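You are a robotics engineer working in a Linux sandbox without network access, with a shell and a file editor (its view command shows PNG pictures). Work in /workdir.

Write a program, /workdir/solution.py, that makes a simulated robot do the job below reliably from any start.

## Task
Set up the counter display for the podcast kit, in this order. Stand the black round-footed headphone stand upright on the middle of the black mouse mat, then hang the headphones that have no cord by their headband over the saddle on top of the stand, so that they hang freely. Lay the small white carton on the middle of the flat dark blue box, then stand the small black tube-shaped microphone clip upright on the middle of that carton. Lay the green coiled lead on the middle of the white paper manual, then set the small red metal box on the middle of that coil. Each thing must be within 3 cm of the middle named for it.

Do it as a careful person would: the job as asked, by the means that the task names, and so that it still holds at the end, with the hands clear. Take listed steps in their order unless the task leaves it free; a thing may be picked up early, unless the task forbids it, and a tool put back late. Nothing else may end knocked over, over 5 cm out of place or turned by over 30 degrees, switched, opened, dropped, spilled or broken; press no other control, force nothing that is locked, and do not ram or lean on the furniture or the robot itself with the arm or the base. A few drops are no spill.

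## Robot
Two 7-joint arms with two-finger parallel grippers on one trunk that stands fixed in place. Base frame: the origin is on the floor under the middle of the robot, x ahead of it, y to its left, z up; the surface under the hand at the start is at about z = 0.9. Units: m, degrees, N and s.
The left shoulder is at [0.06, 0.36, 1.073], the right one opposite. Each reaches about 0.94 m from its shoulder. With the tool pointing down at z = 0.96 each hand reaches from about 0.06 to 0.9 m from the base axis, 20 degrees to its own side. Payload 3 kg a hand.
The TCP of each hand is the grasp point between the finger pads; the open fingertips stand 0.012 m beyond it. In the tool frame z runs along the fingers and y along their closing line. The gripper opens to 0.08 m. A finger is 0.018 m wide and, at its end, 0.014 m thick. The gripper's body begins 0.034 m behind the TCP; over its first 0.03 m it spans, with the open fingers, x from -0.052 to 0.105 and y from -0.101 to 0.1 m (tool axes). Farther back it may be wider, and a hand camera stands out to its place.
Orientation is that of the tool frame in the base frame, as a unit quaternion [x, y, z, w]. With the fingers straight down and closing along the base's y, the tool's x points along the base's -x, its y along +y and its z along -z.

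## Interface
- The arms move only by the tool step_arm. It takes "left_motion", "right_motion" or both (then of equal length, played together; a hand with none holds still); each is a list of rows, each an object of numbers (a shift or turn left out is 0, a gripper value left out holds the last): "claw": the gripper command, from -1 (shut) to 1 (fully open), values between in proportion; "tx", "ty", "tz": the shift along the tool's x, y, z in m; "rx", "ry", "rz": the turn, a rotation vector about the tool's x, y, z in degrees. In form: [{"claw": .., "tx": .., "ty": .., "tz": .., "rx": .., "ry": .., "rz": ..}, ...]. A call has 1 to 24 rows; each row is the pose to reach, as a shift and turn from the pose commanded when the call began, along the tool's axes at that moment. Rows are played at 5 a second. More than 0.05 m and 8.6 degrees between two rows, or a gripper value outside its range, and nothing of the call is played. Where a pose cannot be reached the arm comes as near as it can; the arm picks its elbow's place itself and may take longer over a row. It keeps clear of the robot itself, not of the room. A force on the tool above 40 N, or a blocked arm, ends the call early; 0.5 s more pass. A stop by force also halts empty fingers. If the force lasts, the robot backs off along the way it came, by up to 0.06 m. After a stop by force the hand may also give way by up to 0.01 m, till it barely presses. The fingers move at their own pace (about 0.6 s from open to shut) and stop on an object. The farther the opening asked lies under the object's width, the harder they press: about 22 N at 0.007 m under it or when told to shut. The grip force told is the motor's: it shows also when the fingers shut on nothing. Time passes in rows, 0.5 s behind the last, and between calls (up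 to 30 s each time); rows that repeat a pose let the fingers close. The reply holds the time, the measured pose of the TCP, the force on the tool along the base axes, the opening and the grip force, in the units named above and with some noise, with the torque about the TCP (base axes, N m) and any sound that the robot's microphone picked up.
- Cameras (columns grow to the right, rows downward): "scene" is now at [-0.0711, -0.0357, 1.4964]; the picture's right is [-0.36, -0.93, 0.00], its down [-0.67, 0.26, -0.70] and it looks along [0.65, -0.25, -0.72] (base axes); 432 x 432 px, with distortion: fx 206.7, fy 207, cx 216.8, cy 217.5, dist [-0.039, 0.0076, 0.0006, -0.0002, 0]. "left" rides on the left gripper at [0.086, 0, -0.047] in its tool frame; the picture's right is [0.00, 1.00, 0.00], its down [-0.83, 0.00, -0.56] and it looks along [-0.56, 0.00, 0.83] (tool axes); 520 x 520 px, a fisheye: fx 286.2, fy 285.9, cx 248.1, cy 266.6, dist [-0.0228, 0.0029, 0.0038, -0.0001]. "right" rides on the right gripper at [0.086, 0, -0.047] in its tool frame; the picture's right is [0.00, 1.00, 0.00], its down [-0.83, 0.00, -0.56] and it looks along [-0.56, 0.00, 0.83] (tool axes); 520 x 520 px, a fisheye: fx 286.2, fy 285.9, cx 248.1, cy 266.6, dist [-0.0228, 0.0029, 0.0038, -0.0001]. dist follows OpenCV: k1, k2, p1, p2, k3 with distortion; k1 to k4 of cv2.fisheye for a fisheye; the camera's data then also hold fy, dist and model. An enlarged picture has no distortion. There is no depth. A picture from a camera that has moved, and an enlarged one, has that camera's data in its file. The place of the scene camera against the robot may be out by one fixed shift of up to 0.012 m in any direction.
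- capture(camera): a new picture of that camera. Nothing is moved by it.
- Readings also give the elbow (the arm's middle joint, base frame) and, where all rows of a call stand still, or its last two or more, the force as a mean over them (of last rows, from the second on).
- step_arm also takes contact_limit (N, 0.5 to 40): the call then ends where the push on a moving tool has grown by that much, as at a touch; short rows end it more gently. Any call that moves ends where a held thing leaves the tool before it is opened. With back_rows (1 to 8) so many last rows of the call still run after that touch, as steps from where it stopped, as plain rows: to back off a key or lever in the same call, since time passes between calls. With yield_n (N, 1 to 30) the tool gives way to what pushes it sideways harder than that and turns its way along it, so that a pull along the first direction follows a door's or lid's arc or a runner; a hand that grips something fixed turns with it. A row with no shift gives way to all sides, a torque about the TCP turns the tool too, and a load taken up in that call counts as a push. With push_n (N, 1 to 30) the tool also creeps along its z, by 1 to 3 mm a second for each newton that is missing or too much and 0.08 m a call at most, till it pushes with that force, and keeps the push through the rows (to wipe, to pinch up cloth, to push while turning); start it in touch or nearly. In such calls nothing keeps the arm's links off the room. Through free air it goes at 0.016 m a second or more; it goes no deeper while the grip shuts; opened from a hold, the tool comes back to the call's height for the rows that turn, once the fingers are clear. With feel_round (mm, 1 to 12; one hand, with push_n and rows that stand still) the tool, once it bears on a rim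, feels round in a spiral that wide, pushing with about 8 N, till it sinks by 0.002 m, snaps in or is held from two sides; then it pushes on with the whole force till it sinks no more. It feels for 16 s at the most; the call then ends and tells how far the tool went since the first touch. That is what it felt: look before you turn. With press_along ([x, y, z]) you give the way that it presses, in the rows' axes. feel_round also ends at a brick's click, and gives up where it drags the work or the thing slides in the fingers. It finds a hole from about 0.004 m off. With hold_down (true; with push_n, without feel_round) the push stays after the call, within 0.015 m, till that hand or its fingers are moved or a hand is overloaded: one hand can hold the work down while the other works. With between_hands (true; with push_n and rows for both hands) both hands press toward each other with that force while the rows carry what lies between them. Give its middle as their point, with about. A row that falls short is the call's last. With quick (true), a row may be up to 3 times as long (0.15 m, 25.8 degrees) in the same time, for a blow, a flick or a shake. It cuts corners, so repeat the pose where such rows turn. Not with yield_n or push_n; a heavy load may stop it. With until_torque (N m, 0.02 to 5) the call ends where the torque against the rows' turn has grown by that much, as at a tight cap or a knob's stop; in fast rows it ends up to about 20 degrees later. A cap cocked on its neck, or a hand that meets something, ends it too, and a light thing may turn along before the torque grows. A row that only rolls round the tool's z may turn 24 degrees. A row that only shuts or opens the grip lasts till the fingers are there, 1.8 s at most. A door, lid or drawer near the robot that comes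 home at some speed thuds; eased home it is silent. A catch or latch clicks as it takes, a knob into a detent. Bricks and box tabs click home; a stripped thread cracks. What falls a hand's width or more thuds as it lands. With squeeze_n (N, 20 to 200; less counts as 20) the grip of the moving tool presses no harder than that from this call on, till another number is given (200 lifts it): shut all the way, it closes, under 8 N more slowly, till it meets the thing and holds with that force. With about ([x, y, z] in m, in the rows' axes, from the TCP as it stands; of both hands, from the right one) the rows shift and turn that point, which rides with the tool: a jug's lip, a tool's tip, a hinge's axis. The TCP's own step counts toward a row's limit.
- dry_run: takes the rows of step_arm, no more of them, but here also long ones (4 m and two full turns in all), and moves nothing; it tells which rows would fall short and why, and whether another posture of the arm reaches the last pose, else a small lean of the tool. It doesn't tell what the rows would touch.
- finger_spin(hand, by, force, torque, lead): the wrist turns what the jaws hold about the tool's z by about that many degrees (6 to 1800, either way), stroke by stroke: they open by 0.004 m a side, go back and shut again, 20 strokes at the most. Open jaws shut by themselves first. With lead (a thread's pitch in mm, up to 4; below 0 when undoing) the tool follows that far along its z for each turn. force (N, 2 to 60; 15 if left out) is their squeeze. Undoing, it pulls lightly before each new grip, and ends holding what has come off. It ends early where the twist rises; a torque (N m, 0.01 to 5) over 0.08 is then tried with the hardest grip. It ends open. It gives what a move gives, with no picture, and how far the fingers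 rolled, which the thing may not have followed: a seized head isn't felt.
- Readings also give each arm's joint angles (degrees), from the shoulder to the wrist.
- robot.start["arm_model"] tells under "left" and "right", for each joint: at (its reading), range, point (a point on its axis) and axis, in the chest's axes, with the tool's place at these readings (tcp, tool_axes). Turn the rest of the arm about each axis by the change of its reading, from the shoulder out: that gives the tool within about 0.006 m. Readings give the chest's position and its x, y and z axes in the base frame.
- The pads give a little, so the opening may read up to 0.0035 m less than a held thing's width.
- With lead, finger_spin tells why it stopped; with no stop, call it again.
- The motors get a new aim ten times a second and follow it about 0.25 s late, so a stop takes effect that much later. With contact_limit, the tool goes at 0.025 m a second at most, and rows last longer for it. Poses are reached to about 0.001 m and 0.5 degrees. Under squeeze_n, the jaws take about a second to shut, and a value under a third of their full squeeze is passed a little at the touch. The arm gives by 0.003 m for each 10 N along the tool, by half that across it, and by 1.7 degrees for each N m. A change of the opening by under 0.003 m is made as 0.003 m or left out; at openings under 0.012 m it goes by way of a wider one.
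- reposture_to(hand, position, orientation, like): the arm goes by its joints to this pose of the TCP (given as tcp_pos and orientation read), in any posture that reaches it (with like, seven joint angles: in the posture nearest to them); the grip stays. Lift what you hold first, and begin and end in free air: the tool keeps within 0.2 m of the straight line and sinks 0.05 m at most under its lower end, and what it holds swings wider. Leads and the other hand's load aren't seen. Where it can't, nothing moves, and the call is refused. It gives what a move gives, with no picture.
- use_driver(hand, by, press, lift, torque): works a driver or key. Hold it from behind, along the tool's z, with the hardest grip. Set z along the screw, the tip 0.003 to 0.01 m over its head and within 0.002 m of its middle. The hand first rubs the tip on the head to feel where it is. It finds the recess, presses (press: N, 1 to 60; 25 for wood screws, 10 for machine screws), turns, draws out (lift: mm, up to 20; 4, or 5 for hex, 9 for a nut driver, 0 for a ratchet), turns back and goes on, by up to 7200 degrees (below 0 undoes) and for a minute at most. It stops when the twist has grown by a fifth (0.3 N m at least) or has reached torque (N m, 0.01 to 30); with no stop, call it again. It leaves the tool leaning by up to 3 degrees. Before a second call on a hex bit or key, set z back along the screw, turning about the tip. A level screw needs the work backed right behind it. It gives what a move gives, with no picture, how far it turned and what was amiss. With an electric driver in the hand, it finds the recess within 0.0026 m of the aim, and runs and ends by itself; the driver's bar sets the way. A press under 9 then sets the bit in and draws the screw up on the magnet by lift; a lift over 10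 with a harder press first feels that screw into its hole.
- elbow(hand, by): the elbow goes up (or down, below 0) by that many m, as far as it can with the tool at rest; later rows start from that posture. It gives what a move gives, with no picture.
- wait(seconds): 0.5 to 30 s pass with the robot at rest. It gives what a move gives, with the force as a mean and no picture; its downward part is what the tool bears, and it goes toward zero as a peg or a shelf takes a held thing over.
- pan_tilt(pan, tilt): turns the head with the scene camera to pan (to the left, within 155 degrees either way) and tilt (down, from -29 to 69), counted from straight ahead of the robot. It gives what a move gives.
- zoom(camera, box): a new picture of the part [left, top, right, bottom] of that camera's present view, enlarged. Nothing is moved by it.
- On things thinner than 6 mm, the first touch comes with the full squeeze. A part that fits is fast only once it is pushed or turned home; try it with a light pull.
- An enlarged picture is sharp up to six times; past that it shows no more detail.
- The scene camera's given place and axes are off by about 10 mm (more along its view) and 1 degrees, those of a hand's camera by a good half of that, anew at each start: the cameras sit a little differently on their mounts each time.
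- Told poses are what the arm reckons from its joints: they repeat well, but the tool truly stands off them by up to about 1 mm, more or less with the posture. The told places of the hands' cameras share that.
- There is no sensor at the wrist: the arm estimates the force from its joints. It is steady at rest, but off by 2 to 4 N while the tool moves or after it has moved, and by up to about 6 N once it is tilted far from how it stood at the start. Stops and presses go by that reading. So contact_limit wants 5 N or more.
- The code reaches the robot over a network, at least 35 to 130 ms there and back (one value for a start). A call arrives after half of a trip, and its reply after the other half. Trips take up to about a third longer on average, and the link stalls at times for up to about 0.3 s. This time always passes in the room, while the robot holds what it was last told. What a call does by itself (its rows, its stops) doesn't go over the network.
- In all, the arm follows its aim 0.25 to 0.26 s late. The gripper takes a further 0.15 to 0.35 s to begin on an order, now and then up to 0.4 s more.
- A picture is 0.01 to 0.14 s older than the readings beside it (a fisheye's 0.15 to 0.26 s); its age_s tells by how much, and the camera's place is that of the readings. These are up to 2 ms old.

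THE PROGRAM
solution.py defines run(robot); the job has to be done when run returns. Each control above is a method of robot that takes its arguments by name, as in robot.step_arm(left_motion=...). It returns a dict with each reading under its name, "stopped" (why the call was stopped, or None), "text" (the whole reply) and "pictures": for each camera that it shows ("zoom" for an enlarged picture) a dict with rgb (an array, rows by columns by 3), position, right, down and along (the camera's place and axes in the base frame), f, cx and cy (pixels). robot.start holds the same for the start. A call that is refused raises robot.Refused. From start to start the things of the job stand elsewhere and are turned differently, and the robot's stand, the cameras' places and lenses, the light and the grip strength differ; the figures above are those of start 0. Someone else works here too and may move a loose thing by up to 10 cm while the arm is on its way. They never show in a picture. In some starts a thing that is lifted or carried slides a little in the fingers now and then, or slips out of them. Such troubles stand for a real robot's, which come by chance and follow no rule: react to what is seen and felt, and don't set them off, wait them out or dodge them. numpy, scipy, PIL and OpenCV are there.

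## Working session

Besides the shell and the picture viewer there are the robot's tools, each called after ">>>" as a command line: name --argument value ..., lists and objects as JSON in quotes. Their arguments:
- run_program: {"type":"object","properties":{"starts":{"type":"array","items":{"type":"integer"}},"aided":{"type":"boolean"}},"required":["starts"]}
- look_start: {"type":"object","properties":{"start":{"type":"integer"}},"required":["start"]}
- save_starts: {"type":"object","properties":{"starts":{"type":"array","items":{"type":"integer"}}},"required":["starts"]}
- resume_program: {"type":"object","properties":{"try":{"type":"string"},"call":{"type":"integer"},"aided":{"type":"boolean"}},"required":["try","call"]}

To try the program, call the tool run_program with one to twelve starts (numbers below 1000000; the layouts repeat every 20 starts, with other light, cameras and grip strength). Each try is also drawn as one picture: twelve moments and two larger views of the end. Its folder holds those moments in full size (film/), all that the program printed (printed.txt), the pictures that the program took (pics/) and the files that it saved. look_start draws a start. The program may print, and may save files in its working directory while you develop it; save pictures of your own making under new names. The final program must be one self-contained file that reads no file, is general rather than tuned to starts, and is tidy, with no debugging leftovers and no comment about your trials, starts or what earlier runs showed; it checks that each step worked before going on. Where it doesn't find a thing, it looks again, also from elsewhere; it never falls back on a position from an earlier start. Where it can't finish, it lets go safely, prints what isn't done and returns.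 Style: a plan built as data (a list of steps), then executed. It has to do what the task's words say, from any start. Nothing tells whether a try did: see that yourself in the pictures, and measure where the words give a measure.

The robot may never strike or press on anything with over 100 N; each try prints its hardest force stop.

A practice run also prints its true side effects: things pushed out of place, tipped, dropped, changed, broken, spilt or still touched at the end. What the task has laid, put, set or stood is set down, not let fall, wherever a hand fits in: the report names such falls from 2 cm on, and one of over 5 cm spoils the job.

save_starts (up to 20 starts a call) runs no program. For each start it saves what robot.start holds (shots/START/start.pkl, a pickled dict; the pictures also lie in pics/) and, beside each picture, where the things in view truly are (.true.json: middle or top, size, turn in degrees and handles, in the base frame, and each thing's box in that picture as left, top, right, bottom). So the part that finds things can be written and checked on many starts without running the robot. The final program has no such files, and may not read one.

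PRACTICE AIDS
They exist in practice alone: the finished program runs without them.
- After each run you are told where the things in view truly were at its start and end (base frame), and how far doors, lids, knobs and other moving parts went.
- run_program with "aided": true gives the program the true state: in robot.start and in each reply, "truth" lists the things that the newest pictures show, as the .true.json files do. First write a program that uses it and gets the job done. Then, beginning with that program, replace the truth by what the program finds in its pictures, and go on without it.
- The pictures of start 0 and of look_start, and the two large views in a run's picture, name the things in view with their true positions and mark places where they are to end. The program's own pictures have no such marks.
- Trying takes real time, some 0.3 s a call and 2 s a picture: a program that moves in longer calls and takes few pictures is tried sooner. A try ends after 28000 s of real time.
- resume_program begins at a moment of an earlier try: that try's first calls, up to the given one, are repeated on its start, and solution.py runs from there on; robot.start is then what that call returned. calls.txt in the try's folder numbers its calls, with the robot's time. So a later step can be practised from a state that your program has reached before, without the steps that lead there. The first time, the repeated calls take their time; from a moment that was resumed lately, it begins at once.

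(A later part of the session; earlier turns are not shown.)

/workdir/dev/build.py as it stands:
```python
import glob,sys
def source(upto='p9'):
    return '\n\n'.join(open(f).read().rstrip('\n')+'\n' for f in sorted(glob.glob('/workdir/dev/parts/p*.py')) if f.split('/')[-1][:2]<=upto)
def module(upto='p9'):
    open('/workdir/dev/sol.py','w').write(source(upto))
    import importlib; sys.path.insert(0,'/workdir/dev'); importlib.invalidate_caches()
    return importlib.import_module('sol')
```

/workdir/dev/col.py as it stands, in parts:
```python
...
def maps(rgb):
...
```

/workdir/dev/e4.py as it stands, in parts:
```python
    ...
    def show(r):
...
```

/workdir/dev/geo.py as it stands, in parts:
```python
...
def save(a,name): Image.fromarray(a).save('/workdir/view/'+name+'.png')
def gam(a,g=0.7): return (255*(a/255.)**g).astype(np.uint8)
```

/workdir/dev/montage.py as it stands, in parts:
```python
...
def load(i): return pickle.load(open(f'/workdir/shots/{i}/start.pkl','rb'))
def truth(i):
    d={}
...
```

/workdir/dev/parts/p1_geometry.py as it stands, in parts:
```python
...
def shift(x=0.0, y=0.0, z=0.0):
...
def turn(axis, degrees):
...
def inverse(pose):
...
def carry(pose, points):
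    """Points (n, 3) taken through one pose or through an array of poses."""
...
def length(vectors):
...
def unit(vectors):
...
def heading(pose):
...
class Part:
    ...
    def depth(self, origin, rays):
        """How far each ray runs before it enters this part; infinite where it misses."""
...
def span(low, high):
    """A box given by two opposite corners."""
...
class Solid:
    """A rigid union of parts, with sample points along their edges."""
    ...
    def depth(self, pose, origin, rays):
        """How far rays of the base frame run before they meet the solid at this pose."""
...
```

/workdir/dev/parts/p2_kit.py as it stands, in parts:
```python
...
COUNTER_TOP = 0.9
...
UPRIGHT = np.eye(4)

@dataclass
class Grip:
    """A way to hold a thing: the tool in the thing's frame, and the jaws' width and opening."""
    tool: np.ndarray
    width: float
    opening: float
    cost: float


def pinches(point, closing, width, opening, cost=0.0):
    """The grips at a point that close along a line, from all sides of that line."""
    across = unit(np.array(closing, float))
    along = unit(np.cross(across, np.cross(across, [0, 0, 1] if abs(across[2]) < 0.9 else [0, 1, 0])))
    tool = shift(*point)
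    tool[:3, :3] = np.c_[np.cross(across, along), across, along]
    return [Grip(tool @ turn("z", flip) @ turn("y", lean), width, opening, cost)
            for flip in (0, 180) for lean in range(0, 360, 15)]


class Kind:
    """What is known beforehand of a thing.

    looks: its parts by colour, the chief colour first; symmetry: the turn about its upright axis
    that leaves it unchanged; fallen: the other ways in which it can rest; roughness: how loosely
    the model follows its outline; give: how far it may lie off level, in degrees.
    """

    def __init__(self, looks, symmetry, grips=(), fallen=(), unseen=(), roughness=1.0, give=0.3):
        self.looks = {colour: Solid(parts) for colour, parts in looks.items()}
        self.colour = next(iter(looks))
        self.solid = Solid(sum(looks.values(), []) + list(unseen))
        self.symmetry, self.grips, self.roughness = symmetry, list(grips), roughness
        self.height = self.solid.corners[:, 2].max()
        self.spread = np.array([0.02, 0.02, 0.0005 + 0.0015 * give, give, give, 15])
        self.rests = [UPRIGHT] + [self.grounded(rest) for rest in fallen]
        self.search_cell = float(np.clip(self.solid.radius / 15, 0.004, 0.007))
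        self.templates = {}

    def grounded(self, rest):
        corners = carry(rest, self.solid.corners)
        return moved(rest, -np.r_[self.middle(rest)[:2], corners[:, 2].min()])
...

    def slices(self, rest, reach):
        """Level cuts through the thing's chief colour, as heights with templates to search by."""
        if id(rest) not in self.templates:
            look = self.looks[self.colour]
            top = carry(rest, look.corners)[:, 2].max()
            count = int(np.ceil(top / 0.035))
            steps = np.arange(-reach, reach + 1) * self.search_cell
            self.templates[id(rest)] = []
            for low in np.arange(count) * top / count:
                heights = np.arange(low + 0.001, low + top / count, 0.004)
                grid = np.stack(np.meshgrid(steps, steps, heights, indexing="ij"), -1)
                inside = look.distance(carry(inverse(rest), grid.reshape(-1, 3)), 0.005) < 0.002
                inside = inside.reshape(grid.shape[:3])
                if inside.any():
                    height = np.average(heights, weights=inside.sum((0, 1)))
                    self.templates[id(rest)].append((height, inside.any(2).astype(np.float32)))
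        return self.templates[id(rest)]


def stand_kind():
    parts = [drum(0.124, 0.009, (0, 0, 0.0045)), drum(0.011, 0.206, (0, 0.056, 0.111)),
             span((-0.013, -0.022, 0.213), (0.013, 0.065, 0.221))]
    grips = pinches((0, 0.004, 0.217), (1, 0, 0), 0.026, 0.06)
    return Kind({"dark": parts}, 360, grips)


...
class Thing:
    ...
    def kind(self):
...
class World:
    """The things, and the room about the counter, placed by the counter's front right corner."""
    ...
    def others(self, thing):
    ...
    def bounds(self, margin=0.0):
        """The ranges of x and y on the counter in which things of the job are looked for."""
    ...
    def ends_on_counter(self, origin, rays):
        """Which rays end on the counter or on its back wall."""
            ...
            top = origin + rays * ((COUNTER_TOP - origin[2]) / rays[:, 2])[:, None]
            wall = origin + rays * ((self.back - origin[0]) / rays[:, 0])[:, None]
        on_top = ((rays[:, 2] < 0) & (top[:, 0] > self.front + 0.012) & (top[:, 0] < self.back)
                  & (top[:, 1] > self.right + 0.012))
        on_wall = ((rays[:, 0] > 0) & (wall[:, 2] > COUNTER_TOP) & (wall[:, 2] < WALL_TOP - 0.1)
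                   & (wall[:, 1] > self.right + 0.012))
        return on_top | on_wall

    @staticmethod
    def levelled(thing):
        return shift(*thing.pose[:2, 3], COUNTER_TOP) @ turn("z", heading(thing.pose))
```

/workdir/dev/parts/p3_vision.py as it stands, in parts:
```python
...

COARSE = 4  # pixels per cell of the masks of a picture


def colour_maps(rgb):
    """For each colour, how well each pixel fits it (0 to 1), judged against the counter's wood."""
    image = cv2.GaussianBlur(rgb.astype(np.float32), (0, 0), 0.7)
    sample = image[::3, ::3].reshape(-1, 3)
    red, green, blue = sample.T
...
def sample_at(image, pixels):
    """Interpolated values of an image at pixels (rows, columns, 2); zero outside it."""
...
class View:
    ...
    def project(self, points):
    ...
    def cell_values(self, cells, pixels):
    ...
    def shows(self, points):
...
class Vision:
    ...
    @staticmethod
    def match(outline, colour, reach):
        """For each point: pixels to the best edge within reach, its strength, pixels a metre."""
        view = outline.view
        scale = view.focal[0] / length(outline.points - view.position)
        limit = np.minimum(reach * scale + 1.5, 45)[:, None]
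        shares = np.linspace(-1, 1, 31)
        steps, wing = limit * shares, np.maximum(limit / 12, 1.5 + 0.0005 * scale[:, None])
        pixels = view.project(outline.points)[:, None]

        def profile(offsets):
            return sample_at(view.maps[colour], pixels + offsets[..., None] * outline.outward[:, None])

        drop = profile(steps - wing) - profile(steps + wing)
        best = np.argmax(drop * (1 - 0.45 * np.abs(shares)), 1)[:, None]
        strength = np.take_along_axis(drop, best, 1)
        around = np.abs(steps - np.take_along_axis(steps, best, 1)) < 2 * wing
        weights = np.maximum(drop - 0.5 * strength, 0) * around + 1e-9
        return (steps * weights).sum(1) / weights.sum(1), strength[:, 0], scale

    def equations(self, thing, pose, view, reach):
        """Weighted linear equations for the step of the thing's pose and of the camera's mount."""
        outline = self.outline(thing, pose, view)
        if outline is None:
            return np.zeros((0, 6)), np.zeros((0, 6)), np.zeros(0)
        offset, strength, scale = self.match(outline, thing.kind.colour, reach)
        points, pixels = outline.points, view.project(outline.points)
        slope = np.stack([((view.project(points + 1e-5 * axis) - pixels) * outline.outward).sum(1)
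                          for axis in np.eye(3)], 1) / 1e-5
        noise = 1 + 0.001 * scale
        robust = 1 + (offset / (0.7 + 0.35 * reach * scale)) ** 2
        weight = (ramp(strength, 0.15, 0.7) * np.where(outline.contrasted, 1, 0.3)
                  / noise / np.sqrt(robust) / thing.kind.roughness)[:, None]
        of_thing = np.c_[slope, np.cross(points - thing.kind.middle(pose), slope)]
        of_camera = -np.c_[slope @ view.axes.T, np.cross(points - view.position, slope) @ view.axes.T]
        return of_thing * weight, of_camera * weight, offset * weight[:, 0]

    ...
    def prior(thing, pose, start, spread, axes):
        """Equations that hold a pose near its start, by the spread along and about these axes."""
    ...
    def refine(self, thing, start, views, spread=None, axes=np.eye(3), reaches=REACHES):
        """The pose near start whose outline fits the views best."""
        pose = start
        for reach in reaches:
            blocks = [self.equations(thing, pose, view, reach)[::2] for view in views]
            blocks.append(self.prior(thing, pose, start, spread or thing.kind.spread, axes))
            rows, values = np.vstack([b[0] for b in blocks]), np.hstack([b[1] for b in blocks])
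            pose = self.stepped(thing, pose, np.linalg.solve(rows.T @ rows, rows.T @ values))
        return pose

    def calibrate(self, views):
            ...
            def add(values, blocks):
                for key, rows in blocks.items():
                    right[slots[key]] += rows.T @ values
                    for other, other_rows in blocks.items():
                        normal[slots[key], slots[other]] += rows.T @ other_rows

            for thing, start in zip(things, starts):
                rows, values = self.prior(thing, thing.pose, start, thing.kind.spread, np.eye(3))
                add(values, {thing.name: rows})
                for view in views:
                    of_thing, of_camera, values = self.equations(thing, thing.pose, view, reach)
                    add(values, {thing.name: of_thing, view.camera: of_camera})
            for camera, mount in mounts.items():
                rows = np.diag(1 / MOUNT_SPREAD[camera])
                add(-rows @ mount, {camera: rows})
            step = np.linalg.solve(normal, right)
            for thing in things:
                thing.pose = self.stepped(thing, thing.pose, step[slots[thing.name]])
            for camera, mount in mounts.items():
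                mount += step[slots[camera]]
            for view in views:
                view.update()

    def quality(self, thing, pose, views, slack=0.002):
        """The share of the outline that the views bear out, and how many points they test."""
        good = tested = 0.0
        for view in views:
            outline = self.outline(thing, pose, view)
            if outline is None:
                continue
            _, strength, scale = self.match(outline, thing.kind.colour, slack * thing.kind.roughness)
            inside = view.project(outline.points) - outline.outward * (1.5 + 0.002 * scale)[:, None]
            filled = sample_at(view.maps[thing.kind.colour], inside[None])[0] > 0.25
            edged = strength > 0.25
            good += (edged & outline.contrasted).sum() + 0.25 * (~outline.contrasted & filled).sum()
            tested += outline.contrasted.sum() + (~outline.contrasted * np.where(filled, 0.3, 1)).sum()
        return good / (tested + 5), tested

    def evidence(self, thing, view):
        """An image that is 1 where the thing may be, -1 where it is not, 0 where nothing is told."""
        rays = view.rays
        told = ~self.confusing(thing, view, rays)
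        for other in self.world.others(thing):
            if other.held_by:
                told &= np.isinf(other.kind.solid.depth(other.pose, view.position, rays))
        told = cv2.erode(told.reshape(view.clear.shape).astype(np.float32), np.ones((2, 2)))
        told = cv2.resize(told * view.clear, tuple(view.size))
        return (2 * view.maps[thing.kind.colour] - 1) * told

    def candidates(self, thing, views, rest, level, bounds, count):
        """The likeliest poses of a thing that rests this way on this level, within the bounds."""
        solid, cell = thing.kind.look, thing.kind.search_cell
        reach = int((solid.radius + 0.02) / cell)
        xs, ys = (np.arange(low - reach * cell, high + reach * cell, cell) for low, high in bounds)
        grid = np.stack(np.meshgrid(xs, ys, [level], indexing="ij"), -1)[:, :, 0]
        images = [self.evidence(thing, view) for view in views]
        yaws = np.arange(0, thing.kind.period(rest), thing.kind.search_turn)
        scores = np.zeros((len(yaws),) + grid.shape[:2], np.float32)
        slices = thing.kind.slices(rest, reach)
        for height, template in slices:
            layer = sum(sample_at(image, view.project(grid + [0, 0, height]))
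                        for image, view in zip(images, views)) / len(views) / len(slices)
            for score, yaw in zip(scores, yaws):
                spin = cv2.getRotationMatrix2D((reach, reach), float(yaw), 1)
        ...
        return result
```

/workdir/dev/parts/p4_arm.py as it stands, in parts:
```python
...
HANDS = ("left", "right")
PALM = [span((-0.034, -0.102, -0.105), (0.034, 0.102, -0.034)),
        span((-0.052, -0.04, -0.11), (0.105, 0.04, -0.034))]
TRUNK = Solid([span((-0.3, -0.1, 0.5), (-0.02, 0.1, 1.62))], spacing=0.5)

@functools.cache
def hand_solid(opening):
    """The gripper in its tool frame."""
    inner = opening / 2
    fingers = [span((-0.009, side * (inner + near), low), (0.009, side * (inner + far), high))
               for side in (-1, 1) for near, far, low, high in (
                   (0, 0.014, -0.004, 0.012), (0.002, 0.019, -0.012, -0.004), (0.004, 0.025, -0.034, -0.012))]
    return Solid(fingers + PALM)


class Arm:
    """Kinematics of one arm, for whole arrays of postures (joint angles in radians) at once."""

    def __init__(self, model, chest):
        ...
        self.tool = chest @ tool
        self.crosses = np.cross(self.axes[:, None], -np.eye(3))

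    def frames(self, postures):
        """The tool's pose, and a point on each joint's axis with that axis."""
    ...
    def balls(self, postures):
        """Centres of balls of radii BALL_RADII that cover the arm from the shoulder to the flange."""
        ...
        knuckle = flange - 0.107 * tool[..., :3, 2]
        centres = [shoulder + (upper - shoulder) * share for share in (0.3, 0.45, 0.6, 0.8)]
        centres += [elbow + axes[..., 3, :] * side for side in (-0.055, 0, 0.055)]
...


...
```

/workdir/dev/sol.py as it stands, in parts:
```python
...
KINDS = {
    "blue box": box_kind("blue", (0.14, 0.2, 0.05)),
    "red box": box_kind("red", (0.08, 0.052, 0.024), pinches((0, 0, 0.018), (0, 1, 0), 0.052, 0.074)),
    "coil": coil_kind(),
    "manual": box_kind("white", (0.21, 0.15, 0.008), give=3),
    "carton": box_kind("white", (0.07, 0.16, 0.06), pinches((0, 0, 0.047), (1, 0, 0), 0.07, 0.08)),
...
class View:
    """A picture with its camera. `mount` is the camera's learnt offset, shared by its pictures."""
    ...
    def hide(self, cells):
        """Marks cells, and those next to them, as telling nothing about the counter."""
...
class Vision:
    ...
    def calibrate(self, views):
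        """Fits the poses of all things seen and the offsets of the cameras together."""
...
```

View /workdir/view/a.png

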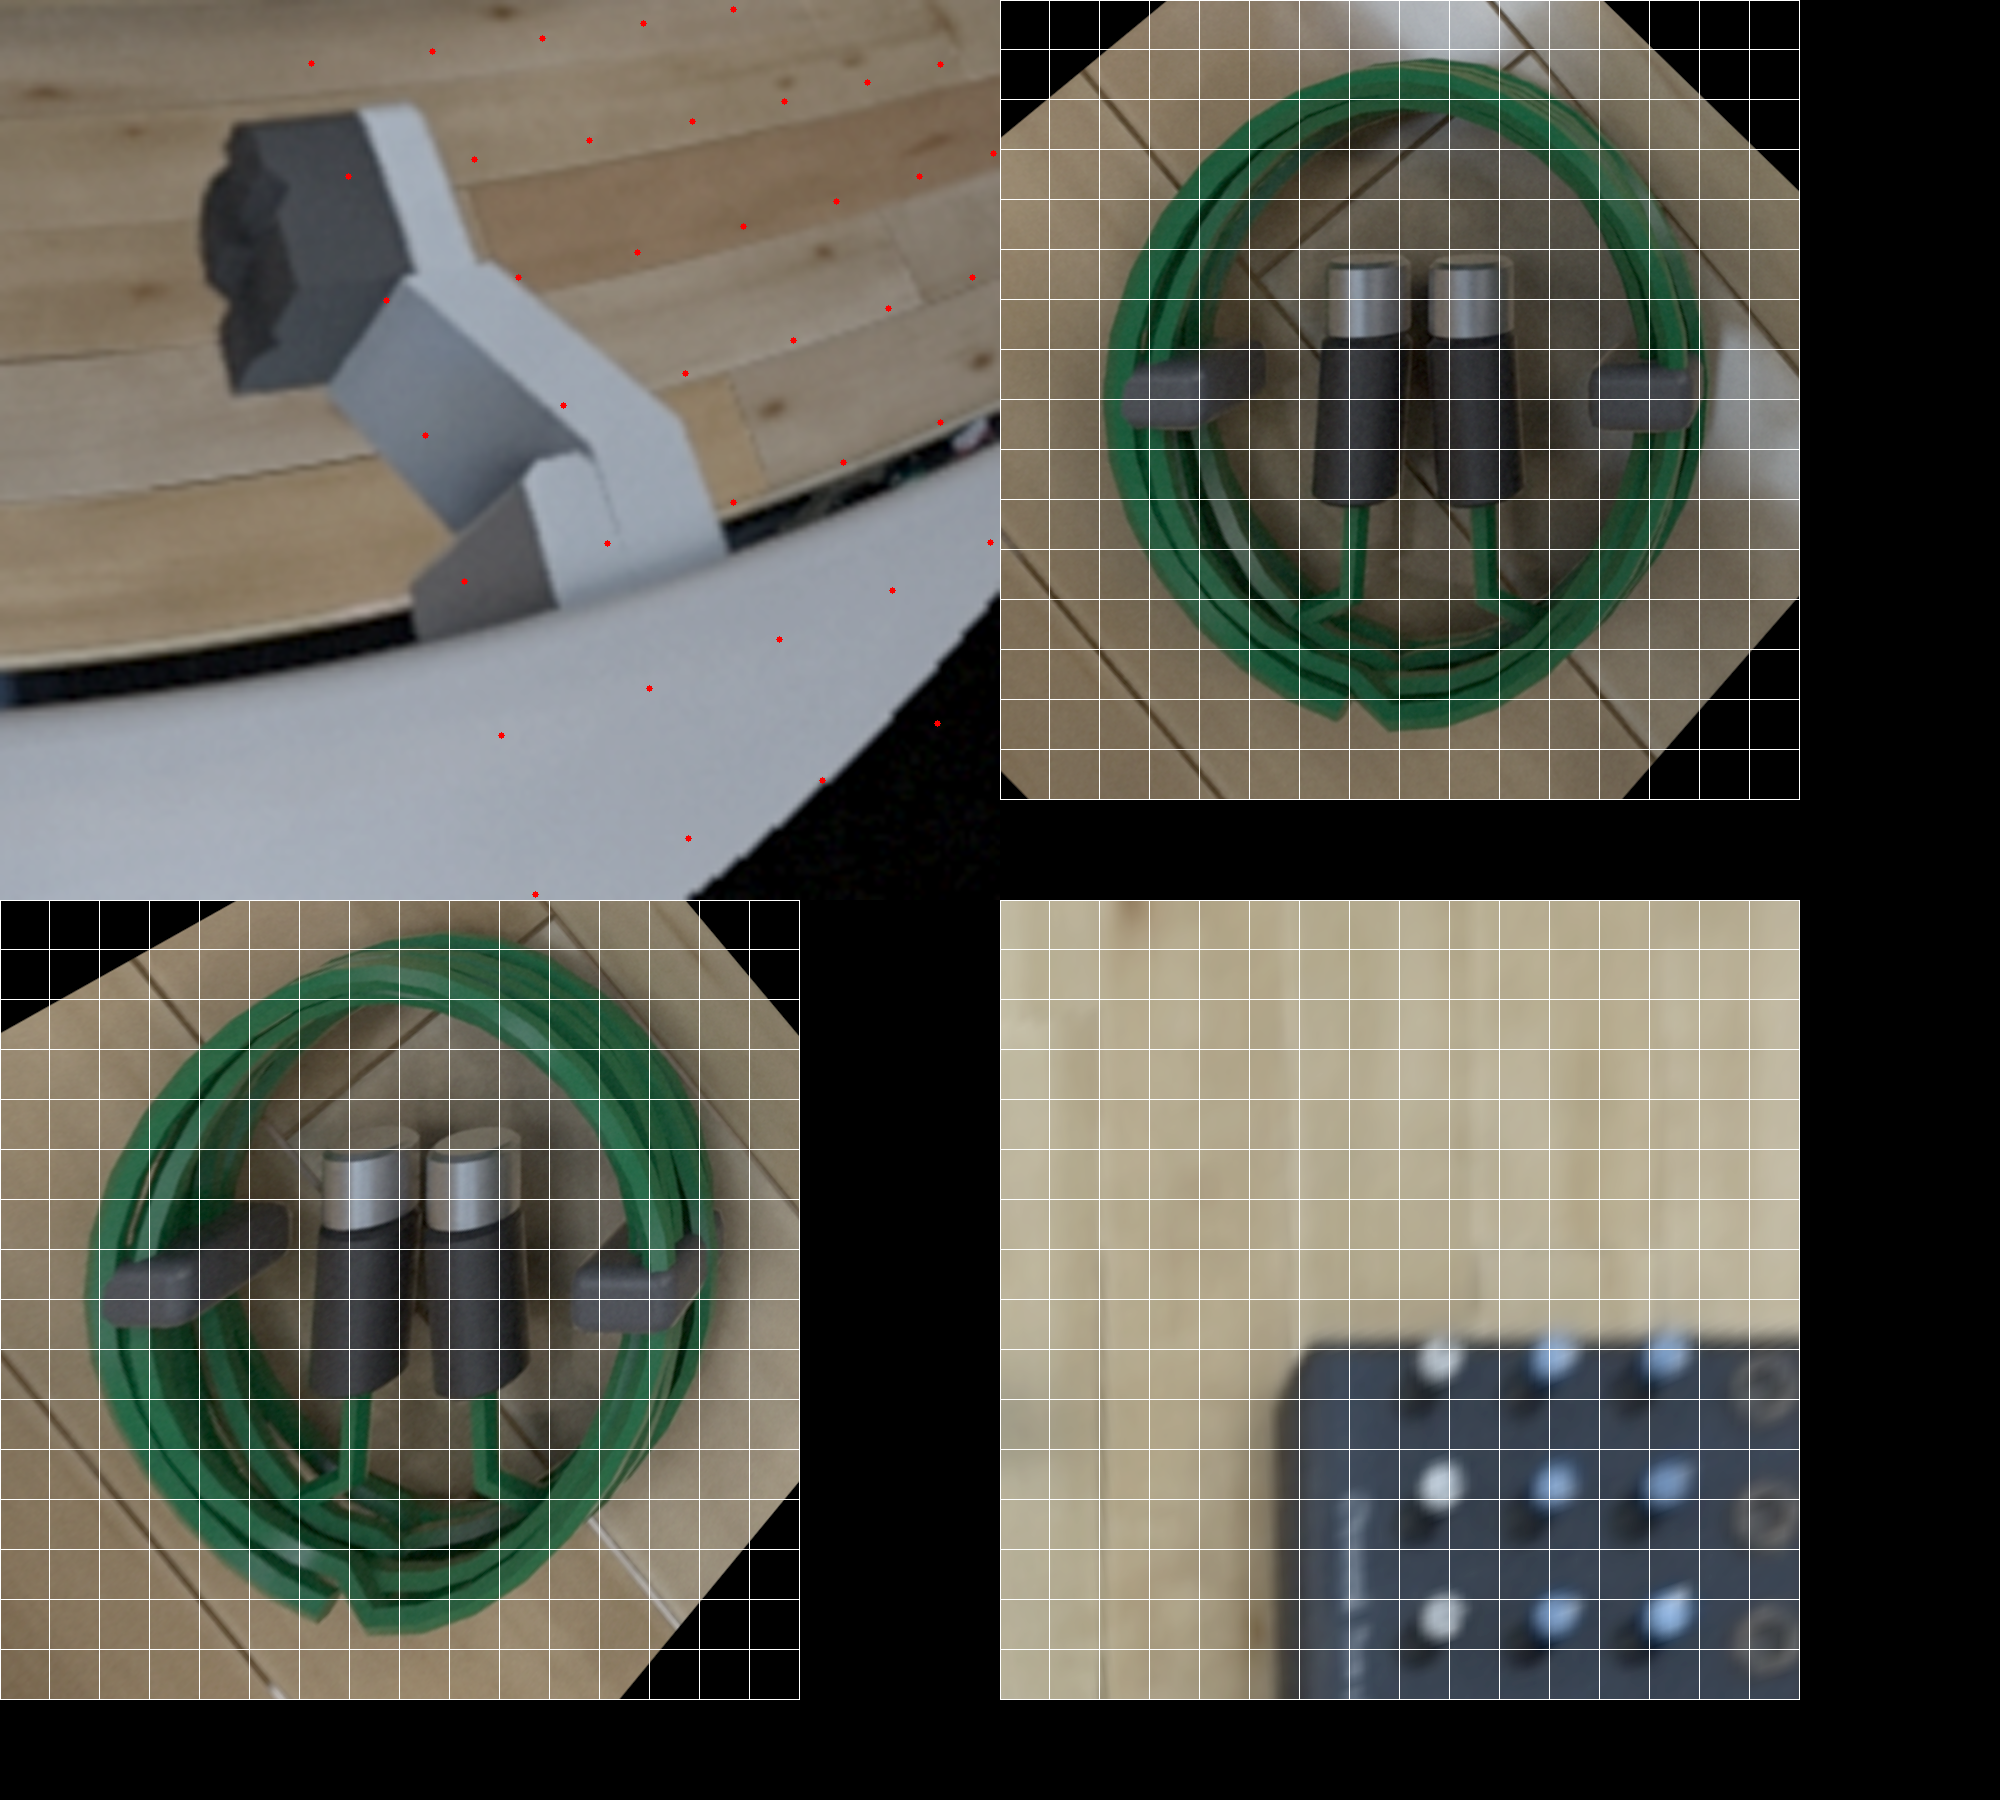

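```bash
cd /workdir; python - <<'E'
p='dev/parts/p2_kit.py'
s=open(p).read()
a=s.index('    def slices(self'); b=s.index('def stand_kind')
s=s[:a]+'''    def slices(self, rest):
        """Level cuts through the thing's chief colour, as heights with templates to search by."""
        if id(rest) not in self.templates:
            look, cell = self.looks[self.colour], self.search_cell
            top = carry(rest, look.corners)[:, 2].max()
            count = int(np.ceil(top / 0.04))
            steps = np.arange(-self.search_reach, self.search_reach + 1) * cell
            cuts = []
            for low in np.arange(count) * top / count:
                heights = np.arange(low + 0.001, low + top / count, 0.004)
                grid = np.stack(np.meshgrid(steps, steps, heights, indexing="ij"), -1)
                solid = look.distance(carry(inverse(rest), grid.reshape(-1, 3)), 0.005) < 0.002
                solid = solid.reshape(grid.shape[:3])
                if solid.any():
                    inside = solid.any(2).astype(np.float32)
                    away = cv2.distanceTransform(np.uint8(1 - inside), cv2.DIST_L2, 3) * cell
                    ring = ((away > 0.004) & (away < 0.02)).astype(np.float32)
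                    cuts.append((np.average(heights, weights=solid.sum((0, 1))), np.sqrt(inside.sum()),
                                 inside / inside.sum() - ring / ring.sum()))
            total = 2 * sum(weight for _, weight, _ in cuts)
            self.templates[id(rest)] = [(height, cut * weight / total) for height, weight, cut in cuts]
        return self.templates[id(rest)]


'''+s[b:]
s=s.replace('''        self.templates = {}
''','''        self.search_reach = int((self.solid.radius + 0.02) / self.search_cell)
        self.templates = {}
''')
open(p,'w').write(s)

p='dev/parts/p3_vision.py'
s=open(p).read()
s=s.replace('''COARSE = 4  # pixels per cell of the masks of a picture
''','''COARSE = 4  # pixels per cell of the masks of a picture
LENS_HALF_ANGLE = 57
REACHES = (0.016, 0.012, 0.008, 0.005, 0.003, 0.002)  # how far edges are sought, round by round
HAND_MOUNT_SPREAD = np.r_[[0.004] * 3, np.radians([0.4] * 3)]
MOUNT_SPREAD = {"left": HAND_MOUNT_SPREAD, "right": HAND_MOUNT_SPREAD,
                "scene": np.r_[[0.01] * 3, np.radians([0.8] * 3)]}
''')
a=s.index('@dataclass\nclass Outline'); b=s.index('    @staticmethod\n    def match')
s=s[:a]+'''@dataclass
class Outline:
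    """Points on the outline of a thing's parts of one colour, with the way out of it in a view."""
    view: View
    colour: str
    points: np.ndarray
    outward: np.ndarray
    contrasted: np.ndarray


def strongest_step(views, axis, places, across):
    """Among places along a base axis, the one at which the counter's wood begins."""
    grid = np.stack(np.meshgrid(places, across, [COUNTER_TOP], indexing="ij"), -1)[:, :, 0]
    grid = grid[..., [axis, 1 - axis, 2]]
    rise = np.zeros(len(places) - 6)
    for view in views:
        pixels = view.project(grid)
        wood, clear = sample_at(view.maps["wood"], pixels), view.cell_values(view.clear, pixels)
        rise += ((wood[6:] - wood[:-6]) * clear[6:] * clear[:-6]).sum(1)
    rise = np.convolve(rise, [1, 2, 3, 2, 1], "same") / 9
    return places[3 + rise.argmax()], rise.max() / len(across)


class Vision:
    """Finds things in views, given what is known of the other things and of the counter."""

    def __init__(self, world):
        self.world = world

    def confusing(self, thing, colour, view, rays):
        """Which rays end on something else that has this colour."""
        result = np.zeros(len(rays), bool)
        for other in self.world.others(thing):
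            if other.kind.colour == colour:
                result |= np.isfinite(other.kind.solid.depth(other.pose, view.position, rays))
        if colour in ("dark", "white"):
            result |= ~self.world.ends_on_counter(view.position, rays)
        return result

    def outlines(self, thing, pose, views):
        """The parts of the thing's outline that the views should show."""
        for view, (colour, look) in itertools.product(views, thing.kind.looks.items()):
            sight = look.points - (view.position - pose[:3, 3]) @ pose[:3, :3]
            rim = np.flatnonzero((sight * look.first).sum(1) * (sight * look.second).sum(1) < 0)
            if len(rim):
                rim = rim[view.shows(carry(pose, look.points[rim]))]
            if len(rim) < 3:
                continue
            points = carry(pose, look.points[rim])
            normal = unit(np.cross(sight[rim], look.tangents[rim]))
            normal *= np.sign((normal * (look.first + look.second)[rim]).sum(1))[:, None]
            normal = normal @ pose[:3, :3].T
            distance = length(points - view.position)
            margin = 0.0015 + 2 * distance / view.focal[0]
            rays = unit(points + normal * margin[:, None] - view.position)
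            keep = np.isinf(look.depth(pose, view.position, rays))
            covers = [(other.kind.solid, other.pose) for other in self.world.others(thing)]
            if len(look.parts) < len(thing.kind.solid.parts):
                covers.append((thing.kind.solid, pose))
            for solid, place in covers:
                keep &= solid.depth(place, view.position, rays) > distance - 0.004
            if keep.sum() < 3:
                continue
            points, normal, rays = points[keep], normal[keep], rays[keep]
            pixels = view.project(points)
            along = unit(view.project(points + 1e-4 * np.cross(normal, rays)) - pixels)
            outward = along[:, ::-1] * [1, -1]
            outward *= np.sign((outward * (view.project(points + 1e-4 * normal) - pixels)).sum(1))[:, None]
            yield Outline(view, colour, points, outward, ~self.confusing(thing, colour, view, rays))

'''+s[b:]
s=s.replace('def match(outline, colour, reach):','def match(outline, reach):').replace('sample_at(view.maps[colour], pixels + offsets[..., None] * outline.outward[:, None])','sample_at(view.maps[outline.colour],\n                             pixels + offsets[..., None] * outline.outward[:, None])')
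a=s.index('    def equations('); b=s.index('        points, pixels = outline.points, view.project')
s=s[:a]+'''    def equations(self, thing, pose, outline, reach):
        """Weighted linear equations for the step of the thing's pose and of the camera's mount."""
        view = outline.view
        offset, strength, scale = self.match(outline, reach)
'''+s[b:]
s=s.replace('''            blocks = [self.equations(thing, pose, view, reach)[::2] for view in views]
            blocks.append(self.prior(thing, pose, start, spread or thing.kind.spread, axes))''','''            blocks = [self.equations(thing, pose, outline, reach)[::2]
                      for outline in self.outlines(thing, pose, views)]
            blocks.append(self.prior(thing, pose, start, spread, axes))''')
s=s.replace('''        pose = start
        for reach in reaches:''','''        pose, spread = start, thing.kind.spread if spread is None else spread
        for reach in reaches:''')
s=s.replace('''                for view in views:
                    of_thing, of_camera, values = self.equations(thing, thing.pose, view, reach)
                    add(values, {thing.name: of_thing, view.camera: of_camera})''','''                for outline in self.outlines(thing, thing.pose, views):
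                    of_thing, of_camera, values = self.equations(thing, thing.pose, outline, reach)
                    add(values, {thing.name: of_thing, outline.view.camera: of_camera})''')
s=s.replace('''        for view in views:
            outline = self.outline(thing, pose, view)
            if outline is None:
                continue
            _, strength, scale = self.match(outline, thing.kind.colour, slack * thing.kind.roughness)
''','''        for outline in self.outlines(thing, pose, views):
            view = outline.view
            _, strength, scale = self.match(outline, slack * thing.kind.roughness)
''').replace('view.maps[thing.kind.colour], inside[None]','view.maps[outline.colour], inside[None]')
s=s.replace('told = ~self.confusing(thing, view, rays)','told = ~self.confusing(thing, thing.kind.colour, view, rays)')
a=s.index('    def candidates(')
s=s[:a]+'''    @staticmethod
    def candidates(kind, evidence, rest, level, bounds, count):
        """The likeliest poses of a thing that rests this way on this level, within the bounds."""
        cell, reach = kind.search_cell, kind.search_reach
        xs, ys = (np.arange(low - reach * cell, high + reach * cell, cell) for low, high in bounds)
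        grid = np.stack(np.meshgrid(xs, ys, [level], indexing="ij"), -1)[:, :, 0]
        yaws = kind.yaws(rest, 12)
        scores = np.zeros((len(yaws),) + grid.shape[:2], np.float32)
        for height, template in kind.slices(rest):
            layers = [sample_at(image, view.project(grid + [0, 0, height])) for view, image in evidence]
            layer = sum(layers) / np.maximum(sum(np.abs(layer) > 0.01 for layer in layers), 1)
            for score, yaw in zip(scores, yaws):
                spin = cv2.getRotationMatrix2D((reach, reach), float(yaw), 1)
                score += cv2.filter2D(np.float32(layer), -1, cv2.warpAffine(template, spin, template.shape))
        scores, grid = scores[:, reach:-reach, reach:-reach], grid[reach:-reach, reach:-reach]
        result, near = [], int(0.025 / cell)
        while len(result) < count and scores.size and scores.max() > 0.1:
            k, i, j = np.unravel_index(scores.argmax(), scores.shape)
            result.append((scores[k, i, j], shift(*grid[i, j]) @ turn("z", yaws[k]) @ rest))
            scores[np.arange(k - 2, k + 3) % len(yaws),
                   max(0, i - near):i + near + 1, max(0, j - near):j + near + 1] = 0
        return result

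    def search(self, thing, views, bounds, rests=(UPRIGHT,), levels=(COUNTER_TOP,), slack=0.002):
        """The pose within the bounds that the views bear out best, and its quality."""
        evidence = [(view, self.evidence(thing, view)) for view in views]
        guesses = sorted((guess for rest in rests for level in levels for guess in
                          self.candidates(thing.kind, evidence, rest, level, bounds, 4)),
                         key=lambda guess: -guess[0])
        best, best_quality = None, 0.0
        for score, guess in guesses[:6]:
            if score > 0.6 * guesses[0][0]:
                pose = self.refine(thing, guess, views)
                quality = self.quality(thing, pose, views, slack)[0]
                if quality > best_quality:
                    best, best_quality = pose, quality
        return best, best_quality
'''
open(p,'w').write(s)
E
python dev/t_arm.py
```

```text
import 0.17992186546325684
```

View /workdir/view/a.png

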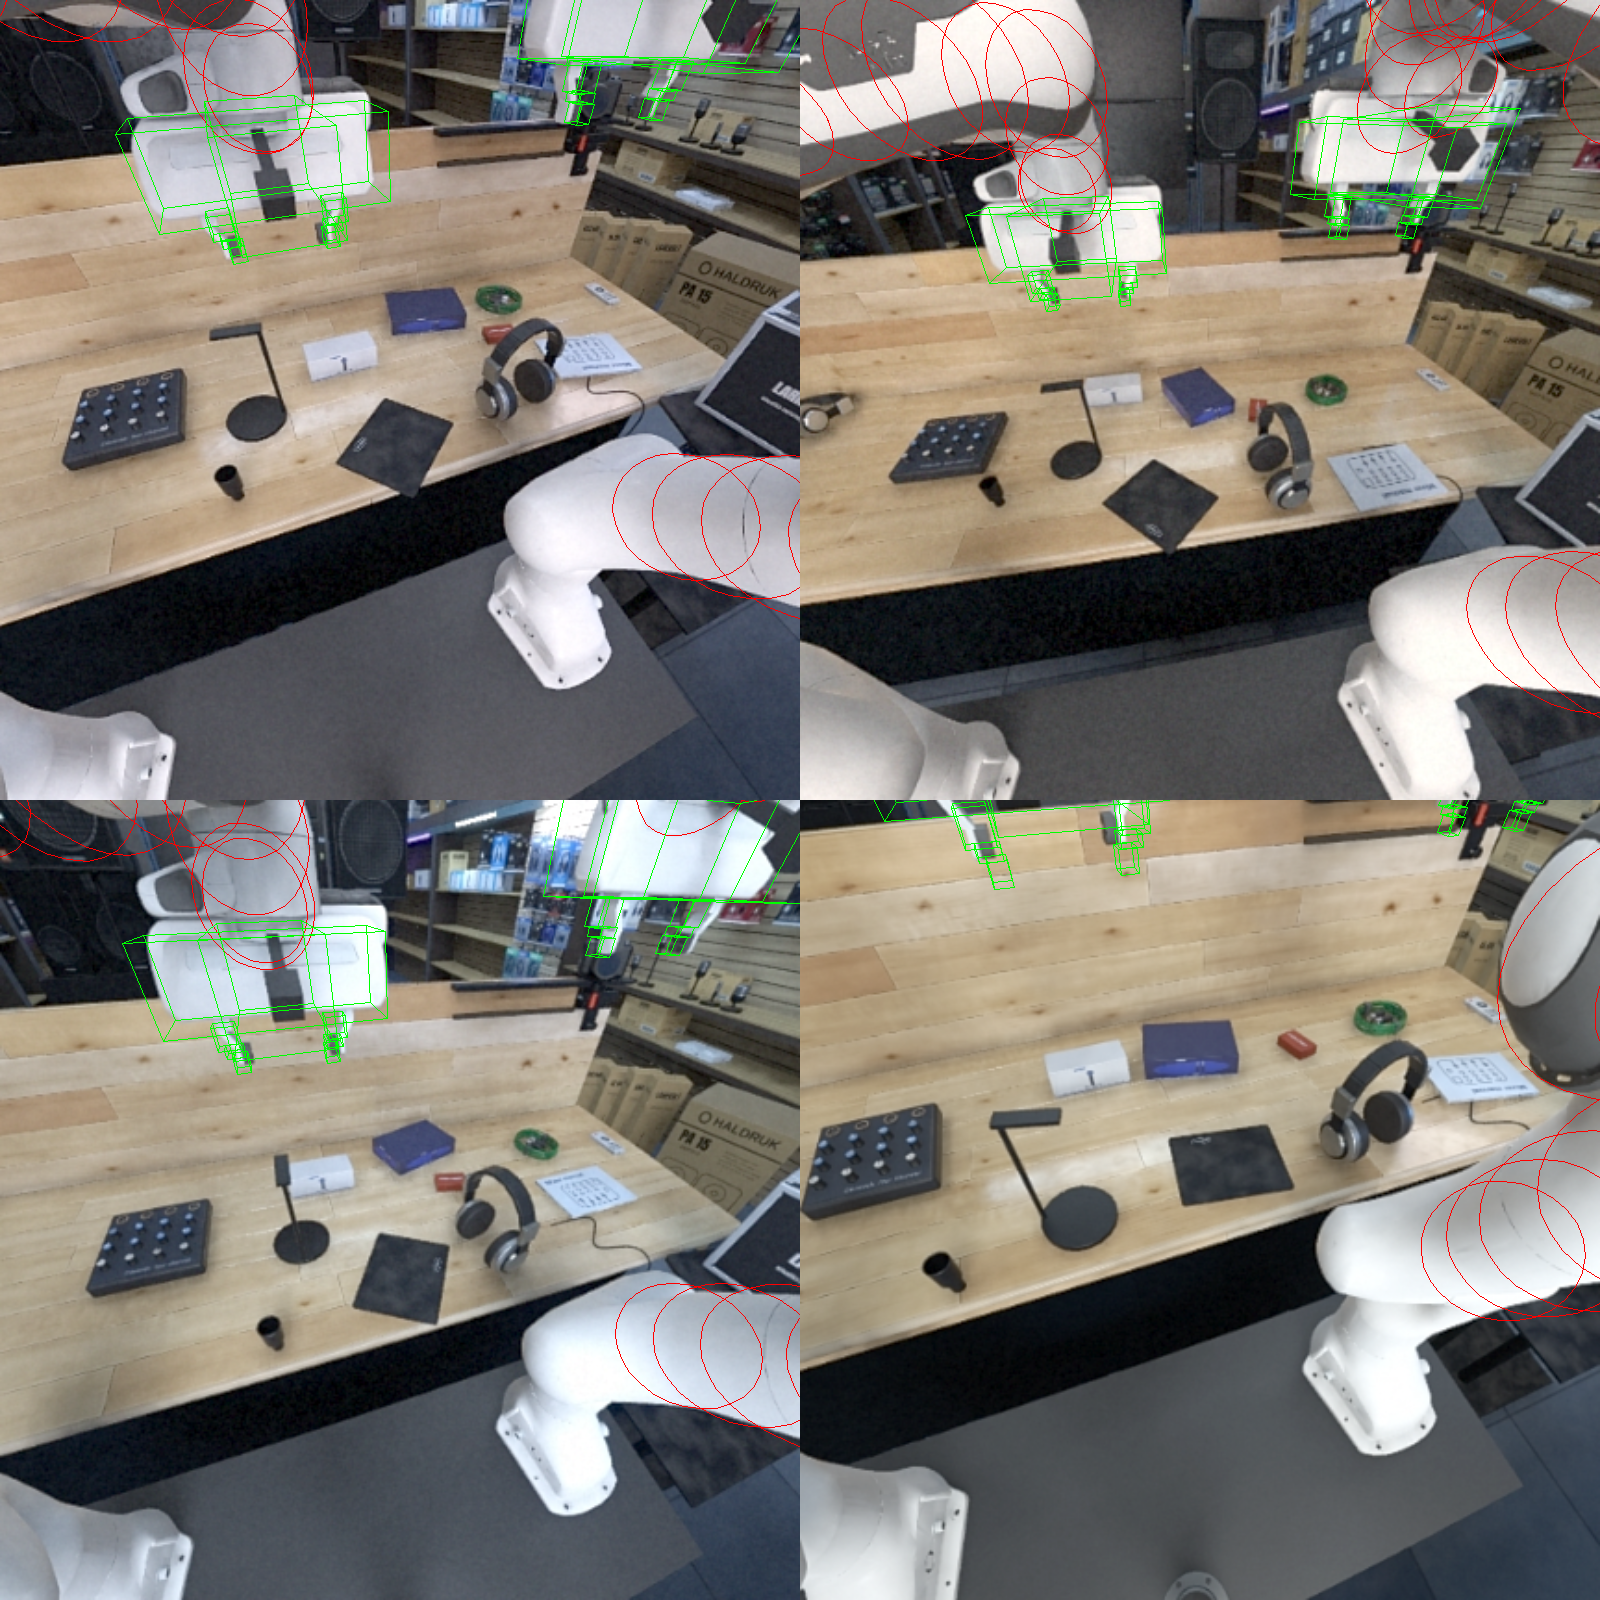

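```bash
cd /workdir; python - <<'E'
p='dev/parts/p4_arm.py'
s=open(p).read()
s=s.replace('''        span((-0.052, -0.04, -0.11), (0.105, 0.04, -0.034))]''','''        span((-0.052, -0.025, -0.11), (0.105, 0.025, -0.034))]''')
s=s.replace('''        self.crosses = np.cross(self.axes[:, None], -np.eye(3))
''','''        self.crosses = np.cross(self.axes[:, None], -np.eye(3))
        self.side = np.sign(self.axes[0, 2])  # the arms are mirror images of each other
''')
a=s.index('        centres = [shoulder')
s=s[:a]+'''        sideways, down = axes[..., 5, :] * self.side, tool[..., :3, 2]
        centres = [shoulder + axes[..., 1, :] * offset for offset in (-0.06, 0.06)]
        centres += [shoulder + (upper - shoulder) * share for share in (0, 0.22, 0.42, 0.6, 0.8)]
        centres += [elbow + axes[..., 3, :] * offset for offset in (-0.055, 0, 0.055)]
        centres += [fore + (wrist - fore) * share + sideways * offset for share, offset in (
            (0.1, 0), (0.25, 0), (0.4, 0), (0.55, 0.05), (0.7, 0.075), (0.85, 0.08), (1, 0.08), (1, 0.01))]
        centres += [(wrist + knuckle) / 2, knuckle, knuckle + 0.04 * down, flange - 0.025 * down,
                    flange - 0.025 * down - 0.06 * self.side * tool[..., :3, 1]]
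        return np.stack(centres, -2)


BALL_RADII = np.array([0.06] * 13 + [0.045, 0.035, 0.04, 0.055, 0.055, 0.05, 0.055, 0.05, 0.048, 0.032])


class Figure:
    """The robot's shape as it stands, from its latest readings."""

    def __init__(self, start):
        chest = shift(*start["chest position"])
        chest[:3, :3] = np.transpose(start["chest axes"])
        self.arms = {hand: Arm(start["arm_model"][hand], chest) for hand in HANDS}
        self.tools, self.postures, self.widths = {}, {}, {}
        self.read(start)

    def read(self, reply):
        for hand in HANDS:
            if hand + "_tcp_pos" in reply:
                tool = shift(*reply[hand + "_tcp_pos"])
                tool[:3, :3] = Rotation.from_quat(reply[hand + "_orientation"]).as_matrix()
                self.tools[hand], self.widths[hand] = tool, reply[hand + "_width"]
                self.postures[hand] = np.radians(reply[hand + "_joint angles"])

    def hand(self, hand):
        return hand_solid(round(self.widths[hand], 3))

    def covers(self, view):
        """Which of a view's rays meet the robot."""
        rays = view.rays
        covered = np.zeros(len(rays), bool)
        for hand, arm in self.arms.items():
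            offsets = arm.balls(self.postures[hand]) - view.position
            distances = length(offsets)
            near_edge = np.sqrt(np.maximum(distances ** 2 - (BALL_RADII + 0.008) ** 2, 0))
            covered |= (rays @ offsets.T > near_edge).any(1)
            solid = self.hand(hand)
            if view.camera == hand:
                solid = own_hand_solid(round(self.widths[hand], 3))
            covered |= np.isfinite(solid.depth(self.tools[hand], view.position, rays))
        return covered
'''
s=s.replace('''class Arm:''','''@functools.cache
def own_hand_solid(opening):
    """What a hand's camera sees of its own gripper, a little enlarged."""
    inner = opening / 2
    fingers = [span((-0.011, side * (inner - 0.003), low), (0.011, side * (inner + far), high))
               for side in (-1, 1) for far, low, high in ((0.018, -0.01, 0.014), (0.028, -0.04, -0.003))]
    return Solid(fingers + [span((-0.034, -0.105, -0.105), (0.034, 0.105, -0.03))], spacing=0.5)


class Arm:''')
open(p,'w').write(s)
E
cat > dev/common.py <<'E'
import sys; sys.path.insert(0,'/workdir/dev')
from geo import *
import build,time
np.set_printoptions(precision=4,suppress=True,linewidth=200)
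NAMES={'blue box':'adapter box','red box':'direct box','coil':'coiled lead','manual':'manual','carton':'microphone carton','headphones':'spare headphones','mat':'mouse mat','stand':'headphone stand','clip':'microphone clip'}
def true_pose(S,t,name):
    e=t[NAMES[name]]; return S.shift(e['centre'][0],e['centre'][1],e['centre'][2]-e['size'][2]/2)@S.turn('z',e['yaw'])
def err(S,name,pose,tp):
    k=S.KINDS[name]; d=(pose[:3,3]-tp[:3,3])*1000; a=(S.heading(pose)-S.heading(tp)+k.symmetry/2)%k.symmetry-k.symmetry/2
    return d,a
def overlay(S,V,view,scale=2,box=None):
    im=gam(view.picture['rgb']).copy()
    m=cv2.resize(view.clear,im.shape[1::-1],interpolation=cv2.INTER_NEAREST)<0.5
    im[m]=im[m]//2+np.uint8([60,0,60])
    im=cv2.resize(im,None,fx=scale,fy=scale,interpolation=cv2.INTER_CUBIC)
    for t in V.world.others(None):
        for o in V.outlines(t,t.pose,[view]):
            st=V.match(o,0.002*t.kind.roughness)[1]
            for uv,c,g in zip(view.project(o.points),o.contrasted,st>0.25):
                cv2.circle(im,tuple(np.int32((uv+.5)*scale)),1,((0,255,0) if g else (255,0,0)) if c else (0,255,255),-1)
    return im
E
cat > dev/t_find.py <<'E'
from common import *
S=build.module('p4')
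ids=[int(a) for a in sys.argv[1:]] or range(40)
for i in ids:
    s=load(i); t=truth(i); F=S.Figure(s); t0=time.time()
    views=[]
    for c in ('left','right','scene'):
        v=S.View(s['pictures'][c],c,np.zeros(6)); v.hide(F.covers(v)); views.append(v)
    front,f1=S.strongest_step(views[:2],0,np.arange(0.05,0.45,0.002),np.arange(-0.8,0.6,0.01))
    right,f2=S.strongest_step(views,1,np.arange(-1.45,-0.7,0.003),np.arange(front+0.03,front+0.35,0.005))
    W=S.World(front,right); V=S.Vision(W); t1=time.time(); line=''
    for n,th in W.things.items():
        th.pose,q=V.search(th,views,W.bounds(0.02),slack=0.005)
        if th.pose is None: line+=' %s NONE'%n
    t2=time.time()
    V.calibrate(views); t3=time.time()
    for n,th in W.things.items():
        if th.pose is None: continue
        q=V.quality(th,th.pose,views)[0]
        if n in NAMES:
            d,a=err(S,n,th.pose,true_pose(S,t,n)); line+=' %s %d,%d,%d q%d%s'%(n[:3],d[0],d[1],a,q*100,'!!' if np.hypot(*d[:2])>15 or abs(a)>12 else '')
        else: line+=' mix %.2f,%.2f,%d q%d'%(th.pose[0,3]-front,th.pose[1,3]-right,S.heading(th.pose),q*100)
    print(i,'%.3f %.3f (%.2f %.2f) t %.1f %.1f %.1f'%(front,right,f1,f2,t1-t0,t2-t1,t3-t2),line,flush=True)
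    if len(ids)==1: save(grid([overlay(S,V,v) for v in views[:2]],2),'a')
E
cd dev; python t_find.py 0 1 2 3 4 5
```

```text
0 0.268 -1.063 (1.34 1.74) t 0.1 3.5 0.6  blu 25,-9,0 q92!! red 15,-13,0 q96!! coi 21,-16,-89 q85!! man 8,-11,-1 q97 car 14,-2,0 q98 mix 0.06,0.86,132 q43 hea 8,-8,0 q96 mat 247,500,-41 q67!! sta 13,3,0 q97 cli 9,5,0 q96
1 0.272 -0.958 (1.20 0.53) t 0.1 3.0 0.5  blu 22,0,0 q87!! red 23,-5,1 q95!! coi 19,-9,-2 q90!! man 8,-5,0 q98 car 28,19,0 q92!! mix 0.37,1.57,0 q97 hea 12,-4,0 q90 mat 10,4,0 q97 sta 18,11,1 q98!! cli 12,20,0 q95!!
2 0.222 -1.021 (1.23 0.84) t 0.1 2.9 0.5  blu 16,-10,0 q96!! red 18,-13,-3 q94!! coi 13,-20,-2 q88!! man 3,-14,0 q98!! car 12,0,0 q98 mix 0.15,1.00,106 q37 hea 4,-10,-1 q95 mat 222,421,-16 q64!! sta 5,2,0 q98 cli 9,4,0 q96
3 0.312 -0.958 (0.72 0.96) t 0.1 3.3 0.6  blu 21,-3,0 q96!! red 17,-8,-1 q95!! coi 19,-18,0 q90!! man 479,604,4 q59!! car -433,-678,-89 q41!! mix 0.07,0.98,133 q40 hea 9,-5,0 q95 mat 260,502,-44 q69!! sta 14,6,0 q97!! cli 272,73,0 q74!!
4 0.172 -0.979 (0.72 1.10) t 0.1 3.0 0.5  blu 14,-3,-1 q84!! red 8,-11,0 q89 coi 10,-15,-1 q92!! man 3,-6,0 q80 car 15,5,0 q98!! mix 0.35,1.50,90 q91 hea 7,-7,0 q96 mat 7,0,0 q98 sta 8,5,0 q98 cli 13,9,0 q96!!
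5 0.210 -1.015 (0.68 0.86) t 0.1 3.7 0.7  blu 16,-2,0 q96!! red 18,-11,2 q95!! coi 16,-11,-5 q95!! man 5,-9,0 q93 car 11,3,1 q97 mix 0.20,0.83,-4 q38 hea 4,-3,0 q90 mat 182,505,5 q65!! sta 5,8,0 q98 cli 305,-956,0 q68!!
```

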